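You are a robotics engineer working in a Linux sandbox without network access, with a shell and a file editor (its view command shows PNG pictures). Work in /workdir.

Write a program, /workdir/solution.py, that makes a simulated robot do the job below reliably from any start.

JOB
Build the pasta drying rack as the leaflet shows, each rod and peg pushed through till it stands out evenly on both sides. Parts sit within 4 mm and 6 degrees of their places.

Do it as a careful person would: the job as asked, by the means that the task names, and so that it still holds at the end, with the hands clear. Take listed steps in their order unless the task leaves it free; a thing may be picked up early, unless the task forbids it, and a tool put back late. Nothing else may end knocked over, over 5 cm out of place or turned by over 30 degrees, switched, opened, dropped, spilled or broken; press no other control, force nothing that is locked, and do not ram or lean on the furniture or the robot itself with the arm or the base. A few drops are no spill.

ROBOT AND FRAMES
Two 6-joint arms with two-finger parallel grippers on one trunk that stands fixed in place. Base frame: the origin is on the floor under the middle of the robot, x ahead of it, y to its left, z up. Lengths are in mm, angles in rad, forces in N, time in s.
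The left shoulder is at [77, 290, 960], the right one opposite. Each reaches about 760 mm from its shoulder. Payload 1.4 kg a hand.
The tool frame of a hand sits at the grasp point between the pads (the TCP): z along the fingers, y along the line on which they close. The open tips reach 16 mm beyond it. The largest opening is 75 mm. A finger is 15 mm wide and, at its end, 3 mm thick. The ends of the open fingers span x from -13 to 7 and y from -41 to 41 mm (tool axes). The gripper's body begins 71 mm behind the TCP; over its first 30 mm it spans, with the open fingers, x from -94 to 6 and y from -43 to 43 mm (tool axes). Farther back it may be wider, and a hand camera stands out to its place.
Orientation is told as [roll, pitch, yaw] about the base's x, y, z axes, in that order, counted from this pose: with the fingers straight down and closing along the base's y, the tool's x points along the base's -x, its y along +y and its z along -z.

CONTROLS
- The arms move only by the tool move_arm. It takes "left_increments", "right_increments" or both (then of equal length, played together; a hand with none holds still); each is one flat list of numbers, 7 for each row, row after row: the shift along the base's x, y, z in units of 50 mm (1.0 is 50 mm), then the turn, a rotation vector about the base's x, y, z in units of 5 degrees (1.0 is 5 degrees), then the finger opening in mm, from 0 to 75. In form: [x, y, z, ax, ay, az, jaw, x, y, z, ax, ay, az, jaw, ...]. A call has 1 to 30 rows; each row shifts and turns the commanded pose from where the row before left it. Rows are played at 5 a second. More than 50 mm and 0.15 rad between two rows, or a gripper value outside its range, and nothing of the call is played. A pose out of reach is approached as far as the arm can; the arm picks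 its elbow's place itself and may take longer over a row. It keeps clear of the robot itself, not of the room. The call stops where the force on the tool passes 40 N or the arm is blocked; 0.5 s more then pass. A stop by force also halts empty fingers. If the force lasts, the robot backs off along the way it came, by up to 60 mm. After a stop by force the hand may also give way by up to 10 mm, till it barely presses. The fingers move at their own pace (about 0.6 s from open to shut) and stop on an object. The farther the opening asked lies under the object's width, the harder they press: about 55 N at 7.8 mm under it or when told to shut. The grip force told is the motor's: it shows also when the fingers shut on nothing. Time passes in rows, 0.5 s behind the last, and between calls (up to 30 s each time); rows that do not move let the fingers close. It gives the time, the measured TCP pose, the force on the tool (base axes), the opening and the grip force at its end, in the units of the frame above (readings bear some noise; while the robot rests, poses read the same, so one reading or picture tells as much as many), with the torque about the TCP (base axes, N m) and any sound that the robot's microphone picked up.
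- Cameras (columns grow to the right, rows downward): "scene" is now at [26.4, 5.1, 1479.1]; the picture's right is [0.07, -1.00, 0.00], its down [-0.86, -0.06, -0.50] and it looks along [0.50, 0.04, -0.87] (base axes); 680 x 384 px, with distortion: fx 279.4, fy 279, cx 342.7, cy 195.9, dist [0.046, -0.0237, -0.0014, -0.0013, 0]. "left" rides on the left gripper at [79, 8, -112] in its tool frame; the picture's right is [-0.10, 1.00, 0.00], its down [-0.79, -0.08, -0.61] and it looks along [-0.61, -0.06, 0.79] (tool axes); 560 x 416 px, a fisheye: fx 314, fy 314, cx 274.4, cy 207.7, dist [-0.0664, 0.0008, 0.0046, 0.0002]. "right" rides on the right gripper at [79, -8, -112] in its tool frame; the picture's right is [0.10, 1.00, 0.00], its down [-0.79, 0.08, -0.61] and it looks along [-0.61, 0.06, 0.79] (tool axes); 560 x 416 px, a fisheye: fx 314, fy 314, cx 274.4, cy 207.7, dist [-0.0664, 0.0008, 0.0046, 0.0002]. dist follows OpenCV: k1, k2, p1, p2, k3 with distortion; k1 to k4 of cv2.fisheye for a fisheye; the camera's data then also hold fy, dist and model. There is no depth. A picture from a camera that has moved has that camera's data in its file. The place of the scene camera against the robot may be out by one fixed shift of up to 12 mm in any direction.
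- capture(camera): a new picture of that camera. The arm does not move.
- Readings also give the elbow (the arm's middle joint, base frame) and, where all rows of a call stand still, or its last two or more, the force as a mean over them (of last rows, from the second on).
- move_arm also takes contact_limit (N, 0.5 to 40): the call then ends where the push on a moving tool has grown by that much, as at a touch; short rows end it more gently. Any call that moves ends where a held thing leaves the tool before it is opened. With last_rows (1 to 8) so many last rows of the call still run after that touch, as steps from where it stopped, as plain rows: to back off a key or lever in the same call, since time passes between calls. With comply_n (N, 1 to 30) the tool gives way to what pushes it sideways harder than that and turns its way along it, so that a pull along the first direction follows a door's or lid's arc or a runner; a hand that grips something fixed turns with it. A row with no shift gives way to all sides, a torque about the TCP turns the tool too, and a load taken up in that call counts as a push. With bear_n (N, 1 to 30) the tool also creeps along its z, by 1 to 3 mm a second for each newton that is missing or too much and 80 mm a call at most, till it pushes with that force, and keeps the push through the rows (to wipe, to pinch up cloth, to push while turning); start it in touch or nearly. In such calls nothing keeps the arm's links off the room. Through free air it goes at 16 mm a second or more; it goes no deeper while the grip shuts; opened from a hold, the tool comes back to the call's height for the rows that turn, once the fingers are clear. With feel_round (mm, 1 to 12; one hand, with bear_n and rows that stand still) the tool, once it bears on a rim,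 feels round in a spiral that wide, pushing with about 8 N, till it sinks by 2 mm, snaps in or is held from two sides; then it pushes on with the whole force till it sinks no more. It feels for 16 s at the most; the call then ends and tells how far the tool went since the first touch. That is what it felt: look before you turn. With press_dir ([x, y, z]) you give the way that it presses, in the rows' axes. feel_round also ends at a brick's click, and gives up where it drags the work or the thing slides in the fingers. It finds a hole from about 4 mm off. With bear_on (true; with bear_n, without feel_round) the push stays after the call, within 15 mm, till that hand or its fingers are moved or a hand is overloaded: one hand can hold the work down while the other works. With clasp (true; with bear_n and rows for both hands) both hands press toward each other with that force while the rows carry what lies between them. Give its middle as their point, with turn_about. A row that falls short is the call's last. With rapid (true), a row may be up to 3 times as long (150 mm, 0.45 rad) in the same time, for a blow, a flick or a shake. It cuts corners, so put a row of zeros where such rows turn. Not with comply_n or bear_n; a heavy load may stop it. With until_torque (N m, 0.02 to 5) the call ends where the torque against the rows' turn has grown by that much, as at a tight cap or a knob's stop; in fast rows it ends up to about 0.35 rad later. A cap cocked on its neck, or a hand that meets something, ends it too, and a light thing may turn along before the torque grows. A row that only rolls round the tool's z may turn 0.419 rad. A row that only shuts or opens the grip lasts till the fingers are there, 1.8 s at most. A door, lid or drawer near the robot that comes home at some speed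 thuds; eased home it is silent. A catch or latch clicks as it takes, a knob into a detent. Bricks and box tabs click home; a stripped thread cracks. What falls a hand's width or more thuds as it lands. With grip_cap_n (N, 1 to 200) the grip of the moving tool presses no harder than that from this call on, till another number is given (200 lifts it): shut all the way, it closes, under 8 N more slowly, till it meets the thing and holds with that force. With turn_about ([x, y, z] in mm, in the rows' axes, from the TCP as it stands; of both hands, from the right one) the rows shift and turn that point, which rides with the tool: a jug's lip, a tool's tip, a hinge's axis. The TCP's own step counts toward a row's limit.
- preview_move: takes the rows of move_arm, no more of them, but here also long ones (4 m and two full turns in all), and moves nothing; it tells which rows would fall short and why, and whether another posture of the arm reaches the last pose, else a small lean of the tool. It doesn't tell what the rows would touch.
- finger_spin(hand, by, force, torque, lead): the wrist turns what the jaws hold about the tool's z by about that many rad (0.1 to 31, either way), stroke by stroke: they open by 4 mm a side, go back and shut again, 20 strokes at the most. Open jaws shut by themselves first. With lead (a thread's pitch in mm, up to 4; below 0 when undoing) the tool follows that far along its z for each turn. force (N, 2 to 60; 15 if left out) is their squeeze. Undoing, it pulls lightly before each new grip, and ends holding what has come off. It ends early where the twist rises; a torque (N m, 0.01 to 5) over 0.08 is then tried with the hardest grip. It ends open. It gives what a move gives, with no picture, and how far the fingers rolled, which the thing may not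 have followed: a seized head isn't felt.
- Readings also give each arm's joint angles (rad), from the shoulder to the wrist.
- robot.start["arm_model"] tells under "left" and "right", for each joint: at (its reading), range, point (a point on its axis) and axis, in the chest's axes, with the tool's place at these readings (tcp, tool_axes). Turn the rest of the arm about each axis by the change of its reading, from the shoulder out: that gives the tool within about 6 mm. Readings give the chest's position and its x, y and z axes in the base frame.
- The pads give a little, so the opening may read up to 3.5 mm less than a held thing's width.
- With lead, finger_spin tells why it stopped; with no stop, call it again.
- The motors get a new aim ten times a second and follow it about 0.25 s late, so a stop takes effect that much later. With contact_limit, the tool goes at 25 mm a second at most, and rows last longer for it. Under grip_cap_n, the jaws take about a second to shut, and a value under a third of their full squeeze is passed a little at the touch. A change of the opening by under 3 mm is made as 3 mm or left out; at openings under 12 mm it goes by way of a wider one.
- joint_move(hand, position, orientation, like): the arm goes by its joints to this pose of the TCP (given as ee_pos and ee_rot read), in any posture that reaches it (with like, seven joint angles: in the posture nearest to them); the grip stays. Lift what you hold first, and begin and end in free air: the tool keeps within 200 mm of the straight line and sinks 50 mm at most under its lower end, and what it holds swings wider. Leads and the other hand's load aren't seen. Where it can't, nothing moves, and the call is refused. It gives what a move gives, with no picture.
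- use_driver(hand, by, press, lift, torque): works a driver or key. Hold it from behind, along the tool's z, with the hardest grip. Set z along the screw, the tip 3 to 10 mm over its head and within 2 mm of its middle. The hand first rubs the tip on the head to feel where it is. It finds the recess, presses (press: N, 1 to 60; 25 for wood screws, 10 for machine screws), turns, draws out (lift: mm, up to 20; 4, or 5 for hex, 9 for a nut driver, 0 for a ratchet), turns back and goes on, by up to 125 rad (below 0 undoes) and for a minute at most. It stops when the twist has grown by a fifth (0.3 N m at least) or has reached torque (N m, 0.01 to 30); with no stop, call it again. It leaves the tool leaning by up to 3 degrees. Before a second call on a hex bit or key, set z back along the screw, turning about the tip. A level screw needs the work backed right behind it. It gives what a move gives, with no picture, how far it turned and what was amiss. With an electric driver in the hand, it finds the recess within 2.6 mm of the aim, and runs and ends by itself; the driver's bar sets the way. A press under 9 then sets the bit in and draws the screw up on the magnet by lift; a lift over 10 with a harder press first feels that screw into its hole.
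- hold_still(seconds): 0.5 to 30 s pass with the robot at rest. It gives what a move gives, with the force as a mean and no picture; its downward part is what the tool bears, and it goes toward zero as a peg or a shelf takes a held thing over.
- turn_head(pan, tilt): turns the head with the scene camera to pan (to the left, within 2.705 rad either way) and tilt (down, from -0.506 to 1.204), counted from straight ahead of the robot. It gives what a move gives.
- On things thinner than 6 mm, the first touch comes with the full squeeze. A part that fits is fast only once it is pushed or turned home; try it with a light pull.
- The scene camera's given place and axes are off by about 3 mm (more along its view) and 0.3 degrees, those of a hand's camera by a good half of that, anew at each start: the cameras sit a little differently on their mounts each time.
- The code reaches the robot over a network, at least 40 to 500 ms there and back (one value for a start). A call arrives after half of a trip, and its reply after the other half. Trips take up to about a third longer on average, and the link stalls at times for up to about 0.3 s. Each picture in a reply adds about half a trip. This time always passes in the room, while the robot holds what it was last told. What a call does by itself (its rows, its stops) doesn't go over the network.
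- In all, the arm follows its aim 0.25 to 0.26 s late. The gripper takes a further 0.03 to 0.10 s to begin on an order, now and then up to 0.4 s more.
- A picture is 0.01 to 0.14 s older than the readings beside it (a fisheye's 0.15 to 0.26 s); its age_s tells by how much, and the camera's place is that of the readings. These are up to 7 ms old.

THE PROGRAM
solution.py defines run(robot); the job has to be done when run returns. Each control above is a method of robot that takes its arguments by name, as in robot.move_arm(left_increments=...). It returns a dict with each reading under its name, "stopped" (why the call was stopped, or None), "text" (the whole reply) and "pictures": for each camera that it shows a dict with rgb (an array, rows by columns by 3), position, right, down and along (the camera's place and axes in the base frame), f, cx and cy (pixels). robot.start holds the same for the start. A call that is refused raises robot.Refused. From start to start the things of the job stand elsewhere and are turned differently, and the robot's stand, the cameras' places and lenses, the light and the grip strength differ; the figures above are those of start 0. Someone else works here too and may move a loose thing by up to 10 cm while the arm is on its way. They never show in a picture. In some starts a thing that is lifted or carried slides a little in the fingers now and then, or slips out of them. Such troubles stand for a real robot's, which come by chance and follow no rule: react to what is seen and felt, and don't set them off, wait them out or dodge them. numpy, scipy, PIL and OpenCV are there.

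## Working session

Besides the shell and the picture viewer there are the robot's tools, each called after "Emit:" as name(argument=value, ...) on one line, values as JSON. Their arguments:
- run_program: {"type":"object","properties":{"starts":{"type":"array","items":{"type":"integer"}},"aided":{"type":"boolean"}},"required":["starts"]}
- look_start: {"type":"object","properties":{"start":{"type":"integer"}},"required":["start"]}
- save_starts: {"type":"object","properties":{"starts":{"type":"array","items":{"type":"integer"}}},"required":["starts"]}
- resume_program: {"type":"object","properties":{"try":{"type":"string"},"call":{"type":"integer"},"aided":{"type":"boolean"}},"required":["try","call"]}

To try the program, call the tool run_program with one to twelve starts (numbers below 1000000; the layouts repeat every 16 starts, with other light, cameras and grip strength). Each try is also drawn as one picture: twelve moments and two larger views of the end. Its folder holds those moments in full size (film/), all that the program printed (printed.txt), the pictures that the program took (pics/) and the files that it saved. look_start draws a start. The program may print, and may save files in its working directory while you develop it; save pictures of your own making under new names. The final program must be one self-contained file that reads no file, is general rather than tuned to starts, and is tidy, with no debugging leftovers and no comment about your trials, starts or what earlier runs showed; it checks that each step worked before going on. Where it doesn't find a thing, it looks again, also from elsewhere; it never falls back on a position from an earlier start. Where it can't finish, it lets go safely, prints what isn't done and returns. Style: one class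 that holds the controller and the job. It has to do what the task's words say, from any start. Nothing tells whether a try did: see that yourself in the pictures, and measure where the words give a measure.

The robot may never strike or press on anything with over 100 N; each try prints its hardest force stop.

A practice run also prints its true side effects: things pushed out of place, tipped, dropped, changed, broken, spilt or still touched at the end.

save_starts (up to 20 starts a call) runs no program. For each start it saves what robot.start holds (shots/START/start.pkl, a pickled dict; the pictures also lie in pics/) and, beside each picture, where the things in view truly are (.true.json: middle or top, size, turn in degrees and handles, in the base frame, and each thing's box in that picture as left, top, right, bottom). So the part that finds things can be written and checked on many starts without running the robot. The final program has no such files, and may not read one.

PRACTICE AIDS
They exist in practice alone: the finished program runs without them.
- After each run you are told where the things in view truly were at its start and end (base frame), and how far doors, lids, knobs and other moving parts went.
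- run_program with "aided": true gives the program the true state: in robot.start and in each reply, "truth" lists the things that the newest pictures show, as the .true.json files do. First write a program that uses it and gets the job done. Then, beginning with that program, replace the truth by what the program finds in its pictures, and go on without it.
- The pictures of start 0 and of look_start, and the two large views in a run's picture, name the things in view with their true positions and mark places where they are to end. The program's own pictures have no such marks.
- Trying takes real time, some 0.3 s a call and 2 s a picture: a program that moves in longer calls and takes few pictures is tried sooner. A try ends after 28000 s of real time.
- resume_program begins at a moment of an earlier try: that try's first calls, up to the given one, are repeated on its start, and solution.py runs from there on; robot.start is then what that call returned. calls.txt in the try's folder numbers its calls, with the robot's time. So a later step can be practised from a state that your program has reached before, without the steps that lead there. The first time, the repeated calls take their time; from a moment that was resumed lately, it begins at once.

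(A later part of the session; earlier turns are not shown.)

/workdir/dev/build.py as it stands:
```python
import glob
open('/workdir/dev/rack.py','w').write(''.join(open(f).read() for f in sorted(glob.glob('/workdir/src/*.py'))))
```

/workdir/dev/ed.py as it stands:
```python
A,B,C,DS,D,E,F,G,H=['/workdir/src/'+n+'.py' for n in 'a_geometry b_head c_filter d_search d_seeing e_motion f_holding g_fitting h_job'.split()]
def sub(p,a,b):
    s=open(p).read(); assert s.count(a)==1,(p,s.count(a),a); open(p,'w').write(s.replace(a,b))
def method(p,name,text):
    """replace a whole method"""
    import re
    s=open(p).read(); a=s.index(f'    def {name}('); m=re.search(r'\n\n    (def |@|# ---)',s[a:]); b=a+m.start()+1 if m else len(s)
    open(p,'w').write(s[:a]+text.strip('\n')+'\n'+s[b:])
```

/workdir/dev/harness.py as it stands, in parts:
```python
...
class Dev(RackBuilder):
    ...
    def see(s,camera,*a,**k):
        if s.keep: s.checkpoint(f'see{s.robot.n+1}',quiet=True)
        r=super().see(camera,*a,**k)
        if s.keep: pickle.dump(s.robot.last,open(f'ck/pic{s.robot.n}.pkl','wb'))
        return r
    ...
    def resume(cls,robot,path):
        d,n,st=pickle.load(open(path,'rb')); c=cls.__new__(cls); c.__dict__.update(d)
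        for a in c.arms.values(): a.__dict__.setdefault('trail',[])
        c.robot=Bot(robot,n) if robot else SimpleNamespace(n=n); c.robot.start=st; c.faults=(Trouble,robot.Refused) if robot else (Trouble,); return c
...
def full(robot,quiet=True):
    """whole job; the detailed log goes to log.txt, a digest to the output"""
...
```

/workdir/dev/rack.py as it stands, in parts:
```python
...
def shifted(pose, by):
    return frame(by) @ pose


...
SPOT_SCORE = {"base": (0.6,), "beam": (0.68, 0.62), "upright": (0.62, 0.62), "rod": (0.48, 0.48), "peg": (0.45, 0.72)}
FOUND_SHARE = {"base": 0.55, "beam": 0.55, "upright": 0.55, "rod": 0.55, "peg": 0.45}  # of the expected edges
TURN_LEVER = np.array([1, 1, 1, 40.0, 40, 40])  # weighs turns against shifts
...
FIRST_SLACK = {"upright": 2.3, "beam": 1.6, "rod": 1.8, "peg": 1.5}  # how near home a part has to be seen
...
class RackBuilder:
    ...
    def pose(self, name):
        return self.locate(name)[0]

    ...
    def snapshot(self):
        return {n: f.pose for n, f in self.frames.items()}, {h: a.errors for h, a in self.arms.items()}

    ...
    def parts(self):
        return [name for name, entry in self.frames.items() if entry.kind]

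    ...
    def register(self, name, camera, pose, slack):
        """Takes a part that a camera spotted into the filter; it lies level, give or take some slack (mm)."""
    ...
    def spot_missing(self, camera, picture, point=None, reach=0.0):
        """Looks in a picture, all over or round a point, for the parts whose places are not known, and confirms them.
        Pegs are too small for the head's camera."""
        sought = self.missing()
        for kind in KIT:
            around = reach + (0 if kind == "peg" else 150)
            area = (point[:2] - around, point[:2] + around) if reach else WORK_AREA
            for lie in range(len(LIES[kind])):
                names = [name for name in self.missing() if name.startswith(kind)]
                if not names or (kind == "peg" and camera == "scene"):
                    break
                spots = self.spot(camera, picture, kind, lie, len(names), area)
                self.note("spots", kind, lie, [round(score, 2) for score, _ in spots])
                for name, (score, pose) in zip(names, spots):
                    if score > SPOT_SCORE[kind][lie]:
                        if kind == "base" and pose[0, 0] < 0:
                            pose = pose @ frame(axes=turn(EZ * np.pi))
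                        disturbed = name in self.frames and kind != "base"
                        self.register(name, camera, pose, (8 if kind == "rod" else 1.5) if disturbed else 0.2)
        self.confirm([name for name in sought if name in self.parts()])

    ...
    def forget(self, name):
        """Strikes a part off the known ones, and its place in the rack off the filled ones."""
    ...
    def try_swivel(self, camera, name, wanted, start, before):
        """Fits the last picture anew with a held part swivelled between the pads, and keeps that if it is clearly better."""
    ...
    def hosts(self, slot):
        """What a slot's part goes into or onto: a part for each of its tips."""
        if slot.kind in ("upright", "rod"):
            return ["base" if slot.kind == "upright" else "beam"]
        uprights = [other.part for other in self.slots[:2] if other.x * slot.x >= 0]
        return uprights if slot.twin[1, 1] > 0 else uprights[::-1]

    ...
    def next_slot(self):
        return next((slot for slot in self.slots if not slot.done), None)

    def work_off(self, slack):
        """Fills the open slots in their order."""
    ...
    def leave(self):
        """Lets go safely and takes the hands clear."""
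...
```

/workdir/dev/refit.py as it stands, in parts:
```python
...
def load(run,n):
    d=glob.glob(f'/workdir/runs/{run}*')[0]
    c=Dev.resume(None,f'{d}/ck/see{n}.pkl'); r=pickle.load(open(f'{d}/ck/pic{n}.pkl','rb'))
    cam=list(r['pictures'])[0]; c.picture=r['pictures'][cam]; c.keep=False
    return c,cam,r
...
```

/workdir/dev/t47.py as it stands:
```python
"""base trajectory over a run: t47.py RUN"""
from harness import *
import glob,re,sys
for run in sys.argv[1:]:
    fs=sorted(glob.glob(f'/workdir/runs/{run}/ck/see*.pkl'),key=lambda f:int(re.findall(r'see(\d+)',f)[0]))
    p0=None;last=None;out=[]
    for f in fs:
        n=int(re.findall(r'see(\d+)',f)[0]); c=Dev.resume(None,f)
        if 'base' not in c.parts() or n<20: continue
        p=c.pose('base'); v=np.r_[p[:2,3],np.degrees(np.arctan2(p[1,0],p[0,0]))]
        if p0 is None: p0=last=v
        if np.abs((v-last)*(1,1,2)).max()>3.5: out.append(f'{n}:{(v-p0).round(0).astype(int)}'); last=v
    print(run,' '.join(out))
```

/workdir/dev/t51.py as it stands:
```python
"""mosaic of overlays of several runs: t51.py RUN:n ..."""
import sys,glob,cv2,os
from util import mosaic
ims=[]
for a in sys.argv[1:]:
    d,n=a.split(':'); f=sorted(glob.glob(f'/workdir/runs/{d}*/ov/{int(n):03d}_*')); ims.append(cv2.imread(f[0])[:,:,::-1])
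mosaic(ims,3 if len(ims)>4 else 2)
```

```bash
cd /workdir/dev; cat refit.py; cat util.py | head -80; ls ../runs/054_start225/ck | grep -E "^(see|pic)(14[0-9]|15[0-9]|16[0-9])\.pkl" | tr '\n' ' '
```

```text
"""python refit.py RUN N [wanted,..] [zoom cx cy half]: redo a see offline"""
from harness import *
import sys
def load(run,n):
    d=glob.glob(f'/workdir/runs/{run}*')[0]
    c=Dev.resume(None,f'{d}/ck/see{n}.pkl'); r=pickle.load(open(f'{d}/ck/pic{n}.pkl','rb'))
    cam=list(r['pictures'])[0]; c.picture=r['pictures'][cam]; c.keep=False
    return c,cam,r
if __name__=='__main__':
    os.chdir('/tmp')
    c,cam,r=load(sys.argv[1],int(sys.argv[2])); W=sys.argv[3].split(',') if len(sys.argv)>3 else []
    pic=c.picture; e=c.expected_edges(cam,pic,c.parts()); z=4
    a=overlay(c,cam,pic,z,(e,np.ones(len(e.pixels),bool),None))
    before={n:c.pose(n) for n in W}
    print(c.see(cam,W,fresh=False),{k:np.round(v,2) for k,v in c.fits.items() if v.length>20})
    for n in W: print(n,offset(inverse(before[n])@c.pose(n))*(1,1,1,57,57,57))
    c.fit_picture(cam,pic,c.parts()); b=overlay(c,cam,pic,z)
    u,v=project(pic,carry(inverse(c.pose(cam+' camera')),c.pose(W[0])[:3,3])); u,v=(559-u)*z,(415-v)*z; H=int(sys.argv[4])*z if len(sys.argv)>4 else 90*z
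    u,v=int(np.clip(u,H,560*z-H)),int(np.clip(v,H,416*z-H))
    mosaic([x[v-H:v+H,u-H:u+H] for x in (a,b)],2)
from rack import *
import pickle, json, glob, time
np.set_printoptions(suppress=True, precision=2, linewidth=200)
KIND={'rack base':'base','top beam':'beam','upright':'upright','locking peg':'peg','drying rod':'rod'}
def seed_truth(c,things,s=1.0):
    n={}
    for t in things:
        k=KIND.get(t['name'])
        if not k: continue
        n[k]=n.get(k,-1)+1; name=k if k in('base','beam') else f'{k} {n[k]}'
        y=t['yaw']*DEG; sp=(s,s,.1,.03,.03,.5*s)
        if k=='upright': R=turn(EZ*y)@np.array([[0,0,1.],[1,0,0],[0,1,0]]); sp=(s,.1,s,.03,.5*s,.03)
        else:
            y=(y+np.pi/2+np.pi/2)%np.pi-np.pi/2; R=turn(EZ*y)
        if k in ROUND: sp=(s,s,.5,.1,0,.5*s)
        c.add_frame(name,'table',frame(np.array(t['centre'])-(0,0,740),R),sp,k)
def true_things(i):
    T={}
    for cam in ['scene','left','right']:
        for t in json.load(open(f'/workdir/shots/{i}/pics/000_{cam}.true.json'))['things']: T[(t['name'],tuple(t['centre']))]=t
    return list(T.values())
def overlay(c,cam,pic,z=1,fit=None):
    im=cv2.resize(np.ascontiguousarray(pic['rgb']),None,fx=z,fy=z,interpolation=cv2.INTER_CUBIC)
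    e,good,miss=fit or c.last_fit
    for p,g in zip(e.pixels,good):
        u,v=((p+.5)*z-.5).round().astype(int); im[v,u]=(0,255,0) if g else (255,0,0)
        if not g or z>1: im[v:v+2,u:u+2]=im[v,u]
    return im if cam=='scene' else np.ascontiguousarray(im[::-1,::-1])
def mosaic(ims,cols=3,path='/workdir/pics/m.png',scale=1):
    h=max(i.shape[0] for i in ims); w=max(i.shape[1] for i in ims); rows=-(-len(ims)//cols)
    M=np.zeros((rows*h,cols*w,3),'u1')
    for k,i in enumerate(ims): M[k//cols*h:k//cols*h+i.shape[0],k%cols*w:k%cols*w+i.shape[1]]=i
    if scale!=1: M=cv2.resize(M,None,fx=scale,fy=scale,interpolation=cv2.INTER_AREA)
    cv2.imwrite(path,M[:,:,::-1])
def fmt(res): return ' '.join(f"{n.replace(' ','')[:1]+n.replace(' ','')[-1]}:{s:.2f}/{l:.0f}" for n,(s,l) in res.items() if l>20)
pic146.pkl pic148.pkl pic153.pkl pic155.pkl pic159.pkl pic161.pkl pic163.pkl pic165.pkl pic168.pkl see146.pkl see148.pkl see153.pkl see155.pkl see159.pkl see161.pkl see163.pkl see165.pkl see168.pkl 
```

```bash
cd /workdir/dev; export OMP_NUM_THREADS=1 OPENBLAS_NUM_THREADS=1; cat > t70.py <<'E'
from refit import *
os.chdir('/tmp')
for n in (146,161,183,197,219,233):
  for slack,up in ((1.5,0),(8,0),(12,0),(12,8),(16,0)):
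    out=[]
    for seed_ in range(3):
        c,cam,r=load('054_start225',n); c.random=np.random.default_rng(seed_); c.note=lambda *a:None
        p=c.pose('beam'); c.register('beam','scene' if n in(146,183,219) else cam,shifted(p,up*EZ),slack)
        lost=c.see(cam,['beam'],fresh=False); q=c.pose('beam')
        out.append('%.2f z%.0f t%.1f'%(c.fits['beam'].share,q[2,3]-c.pose('table')[2,3],np.arcsin(q[2,0])/DEG))
    print(n,slack,up,out)
E
python t70.py
```

```text
146 1.5 0 ['0.38 z13 t-0.0', '0.41 z13 t-0.0', '0.41 z13 t-0.0']
146 8 0 ['0.94 z28 t-4.9', '0.94 z28 t-4.9', '0.94 z28 t-4.9']
146 12 0 ['0.94 z28 t-4.9', '0.94 z28 t-4.9', '0.94 z28 t-4.9']
146 12 8 ['0.94 z28 t-4.9', '0.94 z28 t-4.9', '0.94 z28 t-4.9']
146 16 0 ['0.94 z28 t-4.9', '0.94 z28 t-4.9', '0.94 z28 t-4.9']
161 1.5 0 ['0.43 z13 t-0.0', '0.44 z13 t-0.0', '0.43 z13 t-0.0']
161 8 0 ['0.94 z27 t-4.9', '0.94 z27 t-4.9', '0.94 z27 t-4.9']
161 12 0 ['0.94 z27 t-5.0', '0.94 z27 t-5.0', '0.94 z27 t-5.0']
161 12 8 ['0.94 z27 t-5.0', '0.94 z28 t-5.0', '0.94 z28 t-5.0']
161 16 0 ['0.94 z27 t-5.0', '0.94 z27 t-5.0', '0.94 z28 t-5.0']
183 1.5 0 ['0.43 z13 t-0.0', '0.43 z13 t-0.0', '0.43 z13 t-0.0']
183 8 0 ['0.94 z28 t-4.9', '0.93 z28 t-4.9', '0.93 z28 t-4.9']
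183 12 0 ['0.94 z28 t-4.9', '0.94 z28 t-4.9', '0.94 z28 t-4.9']
183 12 8 ['0.94 z28 t-4.9', '0.94 z28 t-4.9', '0.94 z28 t-4.9']
183 16 0 ['0.94 z28 t-4.9', '0.94 z28 t-4.9', '0.94 z28 t-4.9']
197 1.5 0 ['0.40 z13 t-0.0', '0.43 z13 t-0.0', '0.42 z13 t-0.0']
197 8 0 ['0.95 z28 t-4.9', '0.95 z28 t-4.9', '0.95 z28 t-4.9']
197 12 0 ['0.95 z28 t-4.9', '0.95 z28 t-4.9', '0.95 z28 t-4.9']
197 12 8 ['0.95 z28 t-4.9', '0.95 z28 t-4.9', '0.95 z28 t-4.9']
197 16 0 ['0.95 z28 t-4.9', '0.95 z28 t-4.9', '0.95 z28 t-4.9']
219 1.5 0 ['0.42 z13 t-0.0', '0.41 z13 t-0.0', '0.45 z13 t-0.0']
219 8 0 ['0.95 z28 t-4.9', '0.70 z23 t-4.6', '0.95 z28 t-4.9']
219 12 0 ['0.95 z28 t-4.9', '0.95 z28 t-4.9', '0.95 z28 t-4.9']
219 12 8 ['0.95 z28 t-4.9', '0.95 z28 t-4.9', '0.95 z28 t-4.9']
219 16 0 ['0.88 z28 t-4.9', '0.95 z28 t-4.9', '0.95 z28 t-4.9']
233 1.5 0 ['0.41 z13 t-0.0', '0.42 z13 t-0.0', '0.43 z13 t-0.0']
233 8 0 ['0.94 z27 t-4.9', '0.94 z27 t-4.9', '0.94 z27 t-4.9']
233 12 0 ['0.94 z28 t-4.9', '0.94 z28 t-4.9', '0.94 z28 t-4.9']
233 12 8 ['0.95 z28 t-4.9', '0.95 z28 t-4.9', '0.94 z28 t-4.9']
233 16 0 ['0.94 z28 t-4.9', '0.94 z28 t-4.9', '0.94 z28 t-4.9']
```

```bash
cd /workdir/dev; export OMP_NUM_THREADS=1 OPENBLAS_NUM_THREADS=1; python - <<'E'
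from ed import *
sub(DS,'''                        disturbed = name in self.frames and kind != "base"
                        self.register(name, camera, pose, (8 if kind == "rod" else 1.5) if disturbed else 0.2)
''','''                        self.register(name, camera, pose, PROPPED[kind] if name in self.frames else 0.2)
''')
sub(B,'''FOUND_SHARE =''','''PROPPED = {"base": 0.2, "beam": 12, "upright": 12, "rod": 10, "peg": 3}  # how far off level a lost part may lie
FOUND_SHARE =''')
E
python build.py; cat > ../solution.py <<'E'
import sys; sys.path.insert(0,'/workdir/dev')
from harness import *
def run(robot):
    def go():
        c=Dev.resume(robot,'/workdir/runs/054_start225/ck/see146.pkl'); c.quiet=True; c.forget('beam')
        c.work_off(FIRST_SLACK); c.leave()
    full(go)
E
python t47.py 054_start228 | tail -40; grep -n "Trouble\|TEST\|DONE\|TEXT" ../runs/054_start228/log.txt | cut -c1-160
```

```text
054_start228 327:[-1 -5  2] 331:[-2 -9  3] 335:[ -3 -16   7] 338:[ -3 -22  10] 341:[ -4 -29  12] 344:[ -3 -35  15] 347:[ -3 -42  19] 352:[ -3 -46  19] 356:[ -3 -50  21] 359:[ -3 -56  20] 362:[  0 -61  28] 365:[  1 -70  31] 368:[  4 -79  35]
11:TEST belief upright 0 29 19
14:Trouble: the upright 0 cannot be seen in the expected place.
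38:[86] DONE upright 0 t=207 real=191
58:[135] DONE upright 1 t=324 real=262
63:TEST belief beam 144 16
86:[196] DONE beam t=484 real=373
93:TEST belief peg 0 205 -7
141:[294] DONE peg 0 t=695 real=619
147:TEST belief peg 1 305 10
201:Trouble: the peg 1 does not go into its hole.
239:[423] DONE peg 1 t=986 real=945
243:Trouble: the rod 1 cannot be seen in the expected place.
290:[487] DONE rod 2 t=1171 real=1142
297:TEST droop rod 1 501 94
338:[556] DONE rod 1 t=1316 real=1284
343:TEST droop rod 3 570 97
369:[619] DONE rod 3 t=1439 real=1378
405:[673] DONE rod 4 t=1566 real=1477
410:TEST lay down rod 0 684
411:Trouble: test.
454:[746] DONE rod 0 t=1766 real=1596
481:[776] DONE peg 0 t=1840 real=1642
488:[781] DONE peg 1 t=1855 real=1650
494:[783] DONE rod 2 t=1855 real=1653
500:[785] DONE rod 1 t=1855 real=1655
506:[787] DONE rod 3 t=1855 real=1658
512:[789] DONE rod 4 t=1855 real=1660
517:[791] DONE rod 0 t=1855 real=1663
```

Emit:
resume_program(try="054_start225", call=145)

```text
start 225: the program ran to its end; ended at 1385 s after 486 calls; force stops 0; side effects: none; picture: runs/055_start225/film.png
truly, at the start (base frame, mm): rack base middle [517.0, -121.0, 751.0], turned -104.0 degrees; top beam middle [450.0, 41.0, 754.0], turned 92.0 degrees; upright middle [502.0, 140.0, 751.0], turned 10.0 degrees; locking peg middle [619.0, -314.0, 761.0], turned -89.0 degrees; upright middle [507.0, 271.0, 751.0], turned -16.0 degrees; locking peg middle [659.0, -313.0, 761.0], turned -89.0 degrees; drying rod middle [334.0, -431.0, 762.0], turned -80.0 degrees; drying rod middle [372.0, -424.0, 762.0], turned -80.0 degrees; drying rod middle [409.0, -417.0, 762.0], turned -80.0 degrees; drying rod middle [447.0, -411.0, 762.0], turned -80.0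 degrees; drying rod middle [484.0, -404.0, 762.0], turned -80.0 degrees; rod rest middle [409.0, -417.0, 751.0], turned -80.0 degrees; peg rest middle [639.0, -314.0, 750.0], turned -89.0 degrees
truly, at the end (base frame, mm): rack base middle [517.0, -120.0, 751.0], turned -104.0 degrees; top beam middle [517.0, -120.0, 946.0], turned -104.0 degrees; upright middle [626.0, -147.0, 864.0], turned -104.0 degrees; locking peg middle [625.0, -148.0, 966.0], turned -102.0 degrees; upright middle [409.0, -92.0, 864.0], turned -104.0 degrees; locking peg middle [409.0, -92.0, 966.0], turned -104.0 degrees; drying rod middle [591.0, -139.0, 945.0], turned -104.0 degrees; drying rod middle [554.0, -129.0, 945.0], turned -104.0 degrees; drying rod middle [517.0, -119.0, 945.0], turned 76.0 degrees; drying rod middle [481.0, -111.0, 945.0], turned 76.0 degrees; drying rod middle [444.0, -100.0, 945.0], turned 75.0 degrees; rod rest middle [410.0, -417.0, 751.0], turned -80.0 degrees
real 697 s
```

```bash
cd /workdir/dev; export OMP_NUM_THREADS=1 OPENBLAS_NUM_THREADS=1; sed -n 142,215p ../runs/054_start228/log.txt | cut -c1-170; ls ../runs/054_start228/ov | grep -E "^3[0-4]" | tr '\n' ' '
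```

```text
[294] tip peg 1 [ 278.94 -156.8  -206.26] [-0.03 -0.   -8.83] [4.85 5.31 3.73]
[299] see right bae:0.98/407 pe1:0.69/176
[302] grasp peg 1 25 [ 3.03 -1.55 -2.47]
[303] grasp peg 1 0 [-1.16 -0.43 -0.06]
[304] closed peg 1 8.5
TEST belief peg 1 305 10
[308] see right bem:0.89/602 up1:0.72/364 pe1:0.70/62
[310] see left bem:0.97/771 up1:0.93/421 pe1:0.56/120
[310] sight ['peg 1', 'upright 1'] [] [0.31 0.59 0.48]
[312] see left bem:0.97/726 up1:0.91/405 pe1:0.32/102
[313] see right bem:0.97/800 up1:0.63/372
[314] see left bem:0.97/734 up1:0.91/409 pe1:0.53/103
[314] tip peg 1 [-0.96 -9.16  2.62] [0.24 0.47 0.09] [0.2  0.44 0.39]
[316] see left bem:0.98/725 up1:0.90/423 pe1:0.48/99
[317] tip peg 1 [ 0.46 -9.49  0.14] [1.13 0.15 0.83] [0.23 0.44 0.4 ]
[319] see left bae:0.79/78 bem:0.98/744 up1:0.91/415 pe1:0.50/103
[320] tip peg 1 [ 0.62 -8.83  1.86] [-1.41  0.02  1.19] [0.21 0.43 0.36]
[322] see left bem:0.96/745 up1:0.94/407 pe1:0.43/98
[324] see left bem:0.96/748 up1:0.92/415 pe1:0.51/97
[324] tip peg 1 [-1.05 -8.97  3.38] [ 0.52  0.23 -0.42] [0.39 0.65 0.77]
[326] see left bem:0.99/731 up1:0.95/403 pe1:0.37/95
[328] see left bem:0.99/725 up1:0.90/412 pe1:0.49/95
[328] tip peg 1 [-1.98 -9.18 -0.95] [-0.46 -0.15 -1.27] [0.51 0.73 0.67]
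[330] see left bem:0.96/737 up1:0.93/409 pe1:0.42/97
[332] see left bem:0.95/732 up1:0.92/413 pe1:0.45/97
[332] tip peg 1 [-2.89 -8.76  0.43] [-0.72  0.14 -1.05] [0.59 0.83 0.71]
[334] see left bem:0.99/716 up1:0.92/409 pe1:0.57/90
[335] see right bem:0.97/887 up1:0.63/420
[335] tip peg 1 [-1.01 -9.17 -0.93] [ 1.39  0.37 -2.91] [0.55 0.59 0.56]
[337] see left bem:0.96/703 up1:0.92/410 pe1:0.56/91
[338] see right bem:0.98/893 up1:0.68/356
[338] tip peg 1 [-1.23 -9.21 -1.66] [ 1.74  0.27 -2.04] [0.54 0.53 0.49]
[340] see left bem:0.96/697 up1:0.92/411 pe1:0.50/90
[341] see right bem:0.97/914 up1:0.70/375
[341] tip peg 1 [-1.4  -9.37 -2.34] [ 1.18 -0.03 -2.01] [0.52 0.52 0.46]
[343] see left bem:0.98/688 up1:0.91/405 pe1:0.56/88
[344] see right bem:0.98/765 up1:0.67/423
[344] tip peg 1 [ 0.55 -8.62 -0.84] [ 1.4  -0.17 -2.87] [0.51 0.5  0.43]
[346] see left bem:0.96/670 up1:0.93/403 pe1:0.60/90
[347] see right bem:0.94/948 up1:0.67/431
[347] tip peg 1 [ 0.77 -9.08 -4.63] [ 1.4  -0.08 -2.81] [0.61 0.79 0.55]
[349] see left bem:0.93/656 pe1:0.55/89
[350] see right bem:0.98/819 up1:0.64/374
[350] tip peg 1 [-0.66 -9.08  0.99] [-0.29  0.12 -0.31] [0.6  0.72 0.5 ]
[352] see left bem:0.94/662 pe1:0.56/91
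[353] see right bem:0.97/844 up1:0.63/375
[353] tip peg 1 [-1.24 -9.05  0.29] [-0.4   0.26 -0.9 ] [0.59 0.63 0.47]
[355] see left bem:0.94/654 up1:0.88/405 pe1:0.55/91
[356] tip peg 1 [-1.24 -9.21 -0.41] [-0.28  0.73  0.91] [0.58 0.58 0.46]
[358] see left bae:0.65/142 bem:0.91/649 up1:0.94/413 pe1:0.51/91
[359] tip peg 1 [-1.16 -9.52 -0.86] [0.74 0.55 0.97] [0.58 0.57 0.44]
[361] see left bem:0.94/614 pe1:0.53/81
[362] see right bem:0.92/906 up1:0.64/464
[362] tip peg 1 [ -2.81 -10.3   -1.87] [ 1.75 -0.08 -7.55] [0.56 0.58 0.45]
[364] see left bem:0.96/600 pe1:0.50/84
[365] see right bem:0.98/766 up1:0.67/422
[365] tip peg 1 [-1.4  -9.78 -1.98] [ 1.57  0.29 -3.61] [0.56 0.51 0.43]
[367] see left bem:0.94/571 up1:0.80/377 pe1:0.56/82
[368] tip peg 1 [-0.53 -9.9  -2.66] [ 2.09  0.26 -3.81] [0.55 0.5  0.41]
Trouble: the peg 1 does not go into its hole.
[368] tip peg 1 [-0.52 -9.9  -2.66] [ 2.1  -0.   -3.81] [0.55 0.5  0.41]
[370] tip peg 1 [  1.66 -23.75  -4.64] [ 5.97  0.18 -3.99] [1.25 1.18 1.08]
[374] see right bem:0.82/444 up1:0.15/420 ro1:0.28/290 ro3:0.28/382 ro4:0.22/358
[377] see left bem:0.94/797 up1:0.89/430 pe1:0.25/94
[377] sight ['peg 1', 'upright 1'] ['peg 1'] [1.24 1.96 1.54]
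[379] sight ['peg 1', 'upright 1'] [] [2.24 1.46 0.7 ]
[381] sight ['peg 1', 'upright 1'] [] [0.8  0.71 0.34]
[384] see right bem:0.88/1049 up1:0.75/434 ro1:0.66/350
[384] tip peg 1 [ 1.9  -5.07  1.1 ] [ 0.53 -0.57 -0.  ] [0.27 1.54 0.97]
[387] see right bem:0.86/1275 up1:0.78/447 ro1:0.68/366
[387] tip peg 1 [0.38 0.71 0.13] [-0.18 -0.11  0.08] [0.23 1.13 0.69]
[390] see right bem:0.88/1373 up1:0.85/513 ro1:0.59/405
[390] tip peg 1 [-0.69 12.61 -0.11] [ 0.02  0.17 -0.45] [0.24 1.05 0.88]
[393] tip peg 1 [-0.14 12.56  0.84] [ 4.36  0.02 -2.95] [0.24 1.05 0.88]
302_right.jpg 308_right.jpg 310_left.jpg 312_left.jpg 313_right.jpg 314_left.jpg 316_left.jpg 317_right.jpg 319_left.jpg 320_right.jpg 322_left.jpg 323_right.jpg 324_left.jpg 326_left.jpg 327_right.jpg 328_left.jpg 330_left.jpg 331_right.jpg 332_left.jpg 334_left.jpg 335_right.jpg 337_left.jpg 338_right.jpg 340_left.jpg 341_right.jpg 343_left.jpg 344_right.jpg 346_left.jpg 347_right.jpg 349_left.jpg 
```

```bash
cd /workdir/dev; export OMP_NUM_THREADS=1 OPENBLAS_NUM_THREADS=1; python t51.py 054_start228:308 054_start228:310 054_start228:319 054_start228:320 054_start228:334 054_start228:335
```

```text
(no output)
```

View /workdir/pics/m.png

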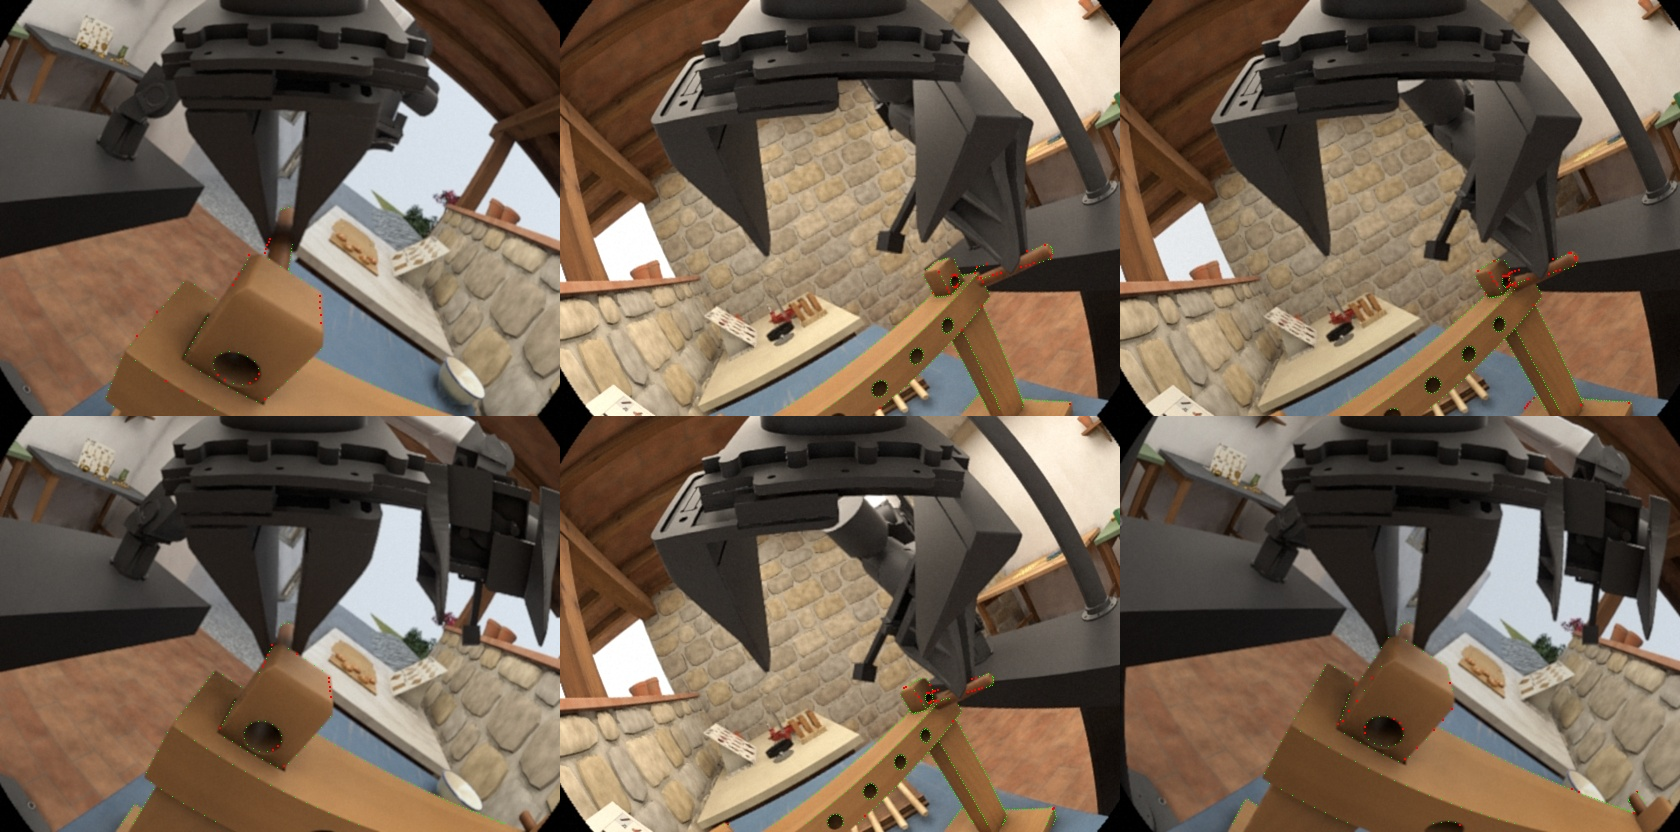

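```bash
cd /workdir/dev; cat t64.py; cat t47.py; cat t58.py
```

```text
"""redo sees of held parts with a low share: t64.py RUNS"""
from refit import *
import re
os.chdir('/tmp'); count=0
for d in sorted(sum([glob.glob(f'/workdir/runs/{a}*') for a in sys.argv[1:]],[])):
    run=os.path.basename(d)
    for l in open(d+'/log.txt'):
        m=re.match(r'\[(\d+)\] see (left|right) (.*)',l)
        if not m: continue
        low={k:float(s) for k,s,L in re.findall(r'(\w+):([\d.]+)/(\d+)',m[3]) if float(s)<0.82}
        n=int(m[1])
        if (run[-3:],n) in (('218',410),('221',431)): low={'ro2':0.8,'ro3':0.8}
        if not low: continue
        try: c=Dev.resume(None,f'{d}/ck/see{n}.pkl')
        except Exception: continue
        held=[p for p in c.parts() if c.frames[p].parent in HANDS and not p.startswith('peg') and p[:2]+p[-1] in low]
        if not held: continue
        c,cam,r=load(run,n); notes=[]; c.note=lambda *w:notes.append(w)
        slot=c.next_slot(); W=[held[0]]+(c.hosts(slot) if slot and slot.part==held[0] and cam!=c.frames[held[0]].parent else [])
        t=time.time(); A=c.frames[held[0]].pose; c.see(cam,W,fresh=False); count+=1
        for w in notes:
            if w[0]=='swivel' and (w[4][0]>w[3][0]+0.07 or w[3][0]<0.55): print(run[-3:],n,'own' if cam==c.frames[held[0]].parent else 'other',*w[1:],'now %.2f/%.0f'%c.fits[held[0]][:2],'turned %.1f'%np.degrees(turn_of(c.frames[held[0]].pose@inverse(A))[1]),'%.1fs'%(time.time()-t),flush=True)
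print(count)
"""base trajectory over a run: t47.py RUN"""
from harness import *
import glob,re,sys
for run in sys.argv[1:]:
    fs=sorted(glob.glob(f'/workdir/runs/{run}/ck/see*.pkl'),key=lambda f:int(re.findall(r'see(\d+)',f)[0]))
    p0=None;last=None;out=[]
    for f in fs:
        n=int(re.findall(r'see(\d+)',f)[0]); c=Dev.resume(None,f)
        if 'base' not in c.parts() or n<20: continue
        p=c.pose('base'); v=np.r_[p[:2,3],np.degrees(np.arctan2(p[1,0],p[0,0]))]
        if p0 is None: p0=last=v
        if np.abs((v-last)*(1,1,2)).max()>3.5: out.append(f'{n}:{(v-p0).round(0).astype(int)}'); last=v
    print(run,' '.join(out))
"""enter statistics: strokes per part against the lateral doubt of the tip"""
import sys,glob,re,numpy as np
rows=[]
for d in sorted(sum([glob.glob(f'/workdir/runs/{a}*') for a in sys.argv[1:]],[])):
    try: L=open(d+'/log.txt').read().splitlines()
    except: continue
    cur=None
    for l in L:
        m=re.match(r"\[(\d+)\] sight \['(\w+ ?\d?)'",l)
        if m:
            if cur is None or cur['part']!=m[2]: cur=dict(part=m[2],run=d.split('/')[-1],at=int(m[1]),d=[],sights=0)
            cur['sights']+=1; continue
        m=re.match(r"\[(\d+)\] tip (\w+ ?\d?) (\[.*?\]) (\[.*?\]) (\[.*?\])",l)
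        if m and cur and m[2]==cur['part']:
            f=lambda s:np.array(s.strip('[]').split(),float)
            cur['d'].append(np.r_[f(m[3]),f(m[5])])
        if cur and (' drive ' in l or 'Trouble' in l or 'DONE' in l):
            cur['end']=l.split()[1] if l[0]=='[' else 'TROUBLE'
            if cur['d']: rows.append(cur)
            cur=None
for kind in ('upright','beam','peg','rod'):
    R=[r for r in rows if r['part'].startswith(kind)]
    lat=[0,1] if kind in('upright','beam') else [0,2]
    n=np.array([len(r['d']) for r in R]); D=np.array([np.median(np.array(r['d'])[:,3:][:,lat].max(1)) for r in R])
    print(kind,len(R),'n',np.percentile(n,[10,50,90,100]),'doubt',np.round(np.percentile(D,[10,50,90,97,100]),2))
    for r,a,b in zip(R,n,D):
        if a>10 or b>0.9 or r['end']=='TROUBLE': print('   ',r['run'],r['at'],r['part'],a,round(b,2),r['sights'],r['end'])
```

```bash
cd /workdir/dev; export OMP_NUM_THREADS=1 OPENBLAS_NUM_THREADS=1; cat > t71.py <<'E'
"""peg swivel scan on recorded sees: t71.py RUNS"""
from refit import *
import re
os.chdir('/tmp'); count=0
for d in sorted(sum([glob.glob(f'/workdir/runs/{a}*') for a in sys.argv[1:]],[])):
    run=os.path.basename(d)
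    for l in open(d+'/log.txt'):
        m=re.match(r'\[(\d+)\] see (left|right) (.*)',l)
        if not m: continue
        low={k:float(s) for k,s,L in re.findall(r'(\w+):([\d.]+)/(\d+)',m[3]) if float(s)<0.7 and k.startswith('pe')}
        n=int(m[1])
        if not low: continue
        try: c=Dev.resume(None,f'{d}/ck/see{n}.pkl')
        except Exception: continue
        held=[p for p in c.parts() if c.frames[p].parent in HANDS and p[:2]+p[-1] in low]
        if not held: continue
        c,cam,r=load(run,n); notes=[]; c.note=lambda *w:notes.append(w)
        slot=c.next_slot(); W=[held[0]]+(c.hosts(slot) if slot and slot.part==held[0] and cam!=c.frames[held[0]].parent else [])
        A=c.frames[held[0]].pose; start,before=c.snapshot(),c.cov.copy(); c.see(cam,W,fresh=False,may_scan=False); count+=1
        old=c.fits[held[0]]
        c.try_swivel(cam,held[0],W,start,before)
        sw=[w for w in notes if w[0]=='swivel']
        print(run[:3],run[-3:],n,'own' if cam==c.frames[held[0]].parent else 'other','%.2f/%.0f'%old[:2],*(sw[0][2::2] if sw else ()),'now %.2f'%c.fits[held[0]][0],flush=True)
print(count)
E
timeout 550 python t71.py 054_start22[4678] 054_start23 052 2>&1 | awk '{print}' | head -150; for r in ../runs/050_* ../runs/052_* ../runs/054_*; do python t47.py $(basename $r); done 2>/dev/null | cut -c1-200
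```

```text
052 213 198 other 0.45/60 41 [ 0.57 24.57] now 0.45
052 213 200 other 0.65/62 now 0.65
052 213 205 other 0.54/66 now 0.54
052 213 208 other 0.49/65 5 [ 0.92 65.98] now 0.49
052 213 237 other 0.65/72 now 0.65
052 214 217 other 0.65/71 8 [ 0.7  76.37] now 0.65
052 214 232 other 0.68/50 -21 [ 0.48 16.11] now 0.68
052 214 259 other 0.53/98 now 0.53
052 214 261 other 0.46/80 5 [ 0.56 76.88] now 0.46
052 214 264 other 0.55/68 now 0.55
052 215 217 other 0.60/70 -8 [ 0.85 64.43] now 0.60
052 215 238 own 0.68/94 now 0.68
052 215 258 own 0.62/83 6 [ 0.43 80.33] now 0.62
052 215 292 other 0.66/85 now 0.66
052 215 315 other 0.62/100 now 0.62
052 216 226 other 0.55/53 now 0.55
052 216 227 own 0.66/182 -35 [  0.77 134.76] now 0.66
052 216 229 other 0.69/51 -5 [ 0.75 47.61] now 0.69
052 216 255 other 0.63/105 now 0.63
052 216 292 other 0.67/68 now 0.67
052 216 295 other 0.45/82 now 0.45
052 216 298 other 0.55/67 now 0.55
052 217 256 other 0.61/68 10 [ 0.61 75.89] now 0.61
052 217 257 own 0.48/179 -11 [  0.78 154.72] now 0.78
052 217 259 other 0.51/69 10 [ 0.6 72.2] now 0.51
052 217 262 other 0.38/61 -5 [ 0.61 64.48] now 0.38
052 217 264 other 0.54/59 4 [ 0.77 65.76] now 0.54
052 217 266 other 0.64/64 5 [ 0.47 67.09] now 0.64
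052 217 267 own 0.60/161 -45 [ 0.58 70.75] now 0.60
052 217 269 other 0.55/69 now 0.55
052 217 272 other 0.34/63 -5 [ 0.63 64.92] now 0.34
052 217 274 other 0.60/68 now 0.60
052 217 329 other 0.59/110 now 0.59
052 217 332 other 0.47/103 now 0.47
052 218 269 other 0.60/53 -45 [0.8  5.33] now 0.60
052 218 275 own 0.59/187 now 0.59
052 218 278 own 0.50/192 now 0.50
052 218 281 own 0.46/193 now 0.46
052 218 283 other 0.63/56 now 0.63
052 218 284 own 0.67/173 now 0.67
052 218 305 other 0.68/56 now 0.68
052 218 344 other 0.61/61 5 [ 0.61 48.7 ] now 0.61
052 219 221 other 0.54/64 -17 [ 0.44 46.73] now 0.54
052 219 224 other 0.64/73 now 0.64
052 219 227 other 0.59/78 now 0.59
052 219 269 own 0.59/95 now 0.59
052 219 272 other 0.69/86 now 0.69
052 220 209 own 0.65/151 now 0.65
052 221 287 other 0.57/56 7 [ 0.6 61.3] now 0.57
052 221 291 other 0.51/59 7 [ 0.58 62.93] now 0.51
052 221 318 other 0.68/91 now 0.68
052 221 321 other 0.64/87 now 0.64
052 221 324 other 0.55/64 now 0.55
052 221 356 other 0.53/58 now 0.53
052 222 259 own 0.57/96 37 [ 0.27 90.81] now 0.57
052 222 271 own 0.60/96 now 0.60
054 224 289 other 0.52/91 now 0.52
054 224 296 other 0.66/109 45 [ 0.58 41.91] now 0.66
054 224 299 other 0.54/110 now 0.54
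054 226 174 other 0.47/58 -17 [ 0.45 62.47] now 0.47
054 226 178 other 0.19/68 -17 [ 0.57 68.27] now 0.19
054 226 180 other 0.37/67 -19 [ 0.51 75.92] now 0.37
054 226 182 other 0.35/66 -17 [ 0.45 76.24] now 0.35
054 226 184 other 0.51/62 -16 [ 0.6  64.76] now 0.51
054 226 211 other 0.32/51 -15 [ 0.62 58.07] now 0.32
054 226 232 other 0.21/51 -16 [ 0.56 62.34] now 0.21
054 226 236 other 0.51/55 -15 [ 0.54 63.46] now 0.51
054 226 271 other 0.22/58 -14 [ 0.48 68.58] now 0.22
054 226 284 other 0.51/55 -16 [ 0.52 41.19] now 0.51
054 226 287 other 0.63/51 now 0.63
054 226 290 other 0.60/56 4 [ 0.78 44.35] now 0.60
054 226 299 own 0.62/89 23 [ 0.47 98.24] now 0.62
054 226 307 other 0.48/67 -15 [ 0.58 63.28] now 0.48
054 226 309 other 0.34/67 45 [ 0.5  36.35] now 0.34
054 226 311 other 0.11/92 36 [ 0.44 34.59] now 0.11
054 226 314 other 0.42/72 23 [ 0.72 42.09] now 0.42
054 226 320 other 0.66/63 now 0.66
054 226 327 other 0.58/83 now 0.58
054 226 329 other 0.51/85 17 [ 0.33 68.24] now 0.51
054 226 331 other 0.28/81 7 [ 0.51 82.53] now 0.28
054 226 333 other 0.51/71 now 0.51
054 226 334 own 0.51/91 now 0.51
054 226 336 other 0.33/59 6 [ 0.4  58.96] now 0.33
054 226 337 own 0.56/91 now 0.56
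054 226 338 other 0.37/59 -23 [ 0.48 72.01] now 0.37
054 226 340 other 0.47/56 now 0.47
054 226 344 other 0.32/61 now 0.32
054 226 346 other 0.45/64 now 0.45
054 226 347 own 0.61/91 now 0.61
054 226 348 other 0.34/64 now 0.34
054 226 350 other 0.31/61 4 [ 0.43 55.99] now 0.31
054 226 352 other 0.45/68 -29 [ 0.49 87.  ] now 0.45
054 226 354 other 0.48/69 26 [ 0.41 47.7 ] now 0.48
054 226 356 other 0.38/71 37 [ 0.63 32.03] now 0.38
054 226 358 other 0.32/71 35 [ 0.38 31.98] now 0.32
054 226 362 other 0.29/74 now 0.29
054 226 364 other 0.42/54 5 [ 0.43 54.21] now 0.42
054 226 367 other 0.62/77 -24 [ 0.61 55.83] now 0.62
054 226 393 own 0.54/94 now 0.54
054 226 396 other 0.63/84 12 [ 0.53 82.5 ] now 0.63
054 226 418 other 0.66/85 now 0.66
054 226 419 own 0.51/92 5 [ 0.81 89.97] now 0.51
054 226 421 other 0.58/85 now 0.58
054 226 425 own 0.56/75 now 0.56
054 226 546 other 0.65/86 now 0.65
054 226 554 other 0.69/74 now 0.69
054 226 587 other 0.65/80 now 0.65
054 226 606 other 0.68/69 now 0.68
054 227 205 other 0.62/58 -6 [ 0.73 56.47] now 0.62
054 227 220 own 0.69/148 -5 [  0.76 143.11] now 0.69
054 227 238 own 0.41/119 12 [ 0.72 93.33] now 0.41
054 227 259 own 0.68/93 now 0.68
054 227 289 other 0.67/70 now 0.67
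054 227 292 other 0.67/86 now 0.67
054 228 212 other 0.65/59 now 0.65
054 228 310 other 0.56/120 7 [  0.38 117.79] now 0.56
054 228 312 other 0.32/102 17 [ 0.33 90.33] now 0.32
054 228 314 other 0.53/103 14 [ 0.34 98.12] now 0.53
054 228 316 other 0.48/99 17 [ 0.33 90.27] now 0.48
054 228 319 other 0.50/103 -23 [  0.27 107.64] now 0.50
054 228 322 other 0.43/98 11 [ 0.43 90.04] now 0.43
054 228 324 other 0.51/97 10 [ 0.31 91.75] now 0.51
054 228 326 other 0.37/95 -22 [  0.28 109.03] now 0.37
054 228 328 other 0.49/95 -22 [  0.38 105.35] now 0.49
054 228 330 other 0.42/97 -24 [  0.41 103.07] now 0.42
054 228 332 other 0.45/97 16 [ 0.21 82.57] now 0.45
054 228 334 other 0.57/90 -24 [ 0.35 95.71] now 0.57
054 228 337 other 0.56/91 -24 [ 0.44 90.44] now 0.56
054 228 340 other 0.50/90 -23 [ 0.52 98.22] now 0.50
054 228 343 other 0.56/88 33 [ 0.24 52.08] now 0.56
054 228 346 other 0.60/90 33 [ 0.25 59.39] now 0.60
054 228 349 other 0.55/89 -15 [ 0.54 93.54] now 0.55
054 228 352 other 0.56/91 -12 [ 0.46 95.37] now 0.56
054 228 355 other 0.55/91 39 [ 0.27 52.33] now 0.55
054 228 358 other 0.51/91 -15 [ 0.45 93.63] now 0.51
054 228 361 other 0.53/81 now 0.53
054 228 364 other 0.50/84 now 0.50
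054 228 367 other 0.56/82 32 [ 0.59 61.92] now 0.56
054 228 377 other 0.25/94 -27 [ 0.44 91.54] now 0.25
054 230 262 other 0.52/68 -4 [ 0.77 65.25] now 0.52
054 230 265 other 0.60/62 11 [ 0.61 23.92] now 0.60
054 230 325 other 0.68/61 now 0.68
054 231 176 other 0.37/68 27 [ 0.56 68.16] now 0.37
054 231 178 other 0.17/87 -22 [ 0.53 98.14] now 0.17
054 231 180 other 0.38/73 -22 [ 0.56 83.79] now 0.38
054 231 221 other 0.65/52 -7 [ 0.6  36.26] now 0.65
054 231 225 other 0.69/55 now 0.69
054 231 290 other 0.62/89 now 0.62
054 231 294 other 0.69/73 now 0.69
054 231 297 other 0.52/72 now 0.52
050_start200 
050_start201 
050_start202 
050_start203 243:[4 1 0]
050_start204 360:[0 4 1]
050_start205 
050_start206 
050_start207 
050_start208 250:[4 0 0]
050_start209 109:[ 4 -1 -1] 587:[2 2 0] 593:[ 0  8 -3] 599:[-3 19 -7] 617:[-4 24 -9] 664:[ -4  28 -10]
050_start210 
050_start211 
052_start212 
052_start213 
052_start214 
052_start215 
052_start216 
052_start217 500:[ 4 -4  2] 502:[ 1 -3  0] 512:[ 5 -3  1] 521:[7 3 2] 528:[10  5  5] 530:[8 3 2] 535:[11  8  5] 542:[-1 12  5] 543:[ 6 11  5] 552:[ 9 10  5]
052_start218 70:[-6  0  0] 104:[-10   1   0] 582:[-13   2   0]
052_start219 
052_start220 
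052_start221 
052_start222 
052_start223 
054_start224 
054_start225 
054_start226 290:[1 4 1] 878:[1 9 3]
054_start227 
054_start228 327:[-1 -5  2] 331:[-2 -9  3] 335:[ -3 -16   7] 338:[ -3 -22  10] 341:[ -4 -29  12] 344:[ -3 -35  15] 347:[ -3 -42  19] 352:[ -3 -46  19] 356:[ -3 -50  21] 359:[ -3 -56  20] 362:[  0 -61 
054_start229 
054_start230 580:[-4 -1  0] 652:[0 1 0]
054_start231 
```

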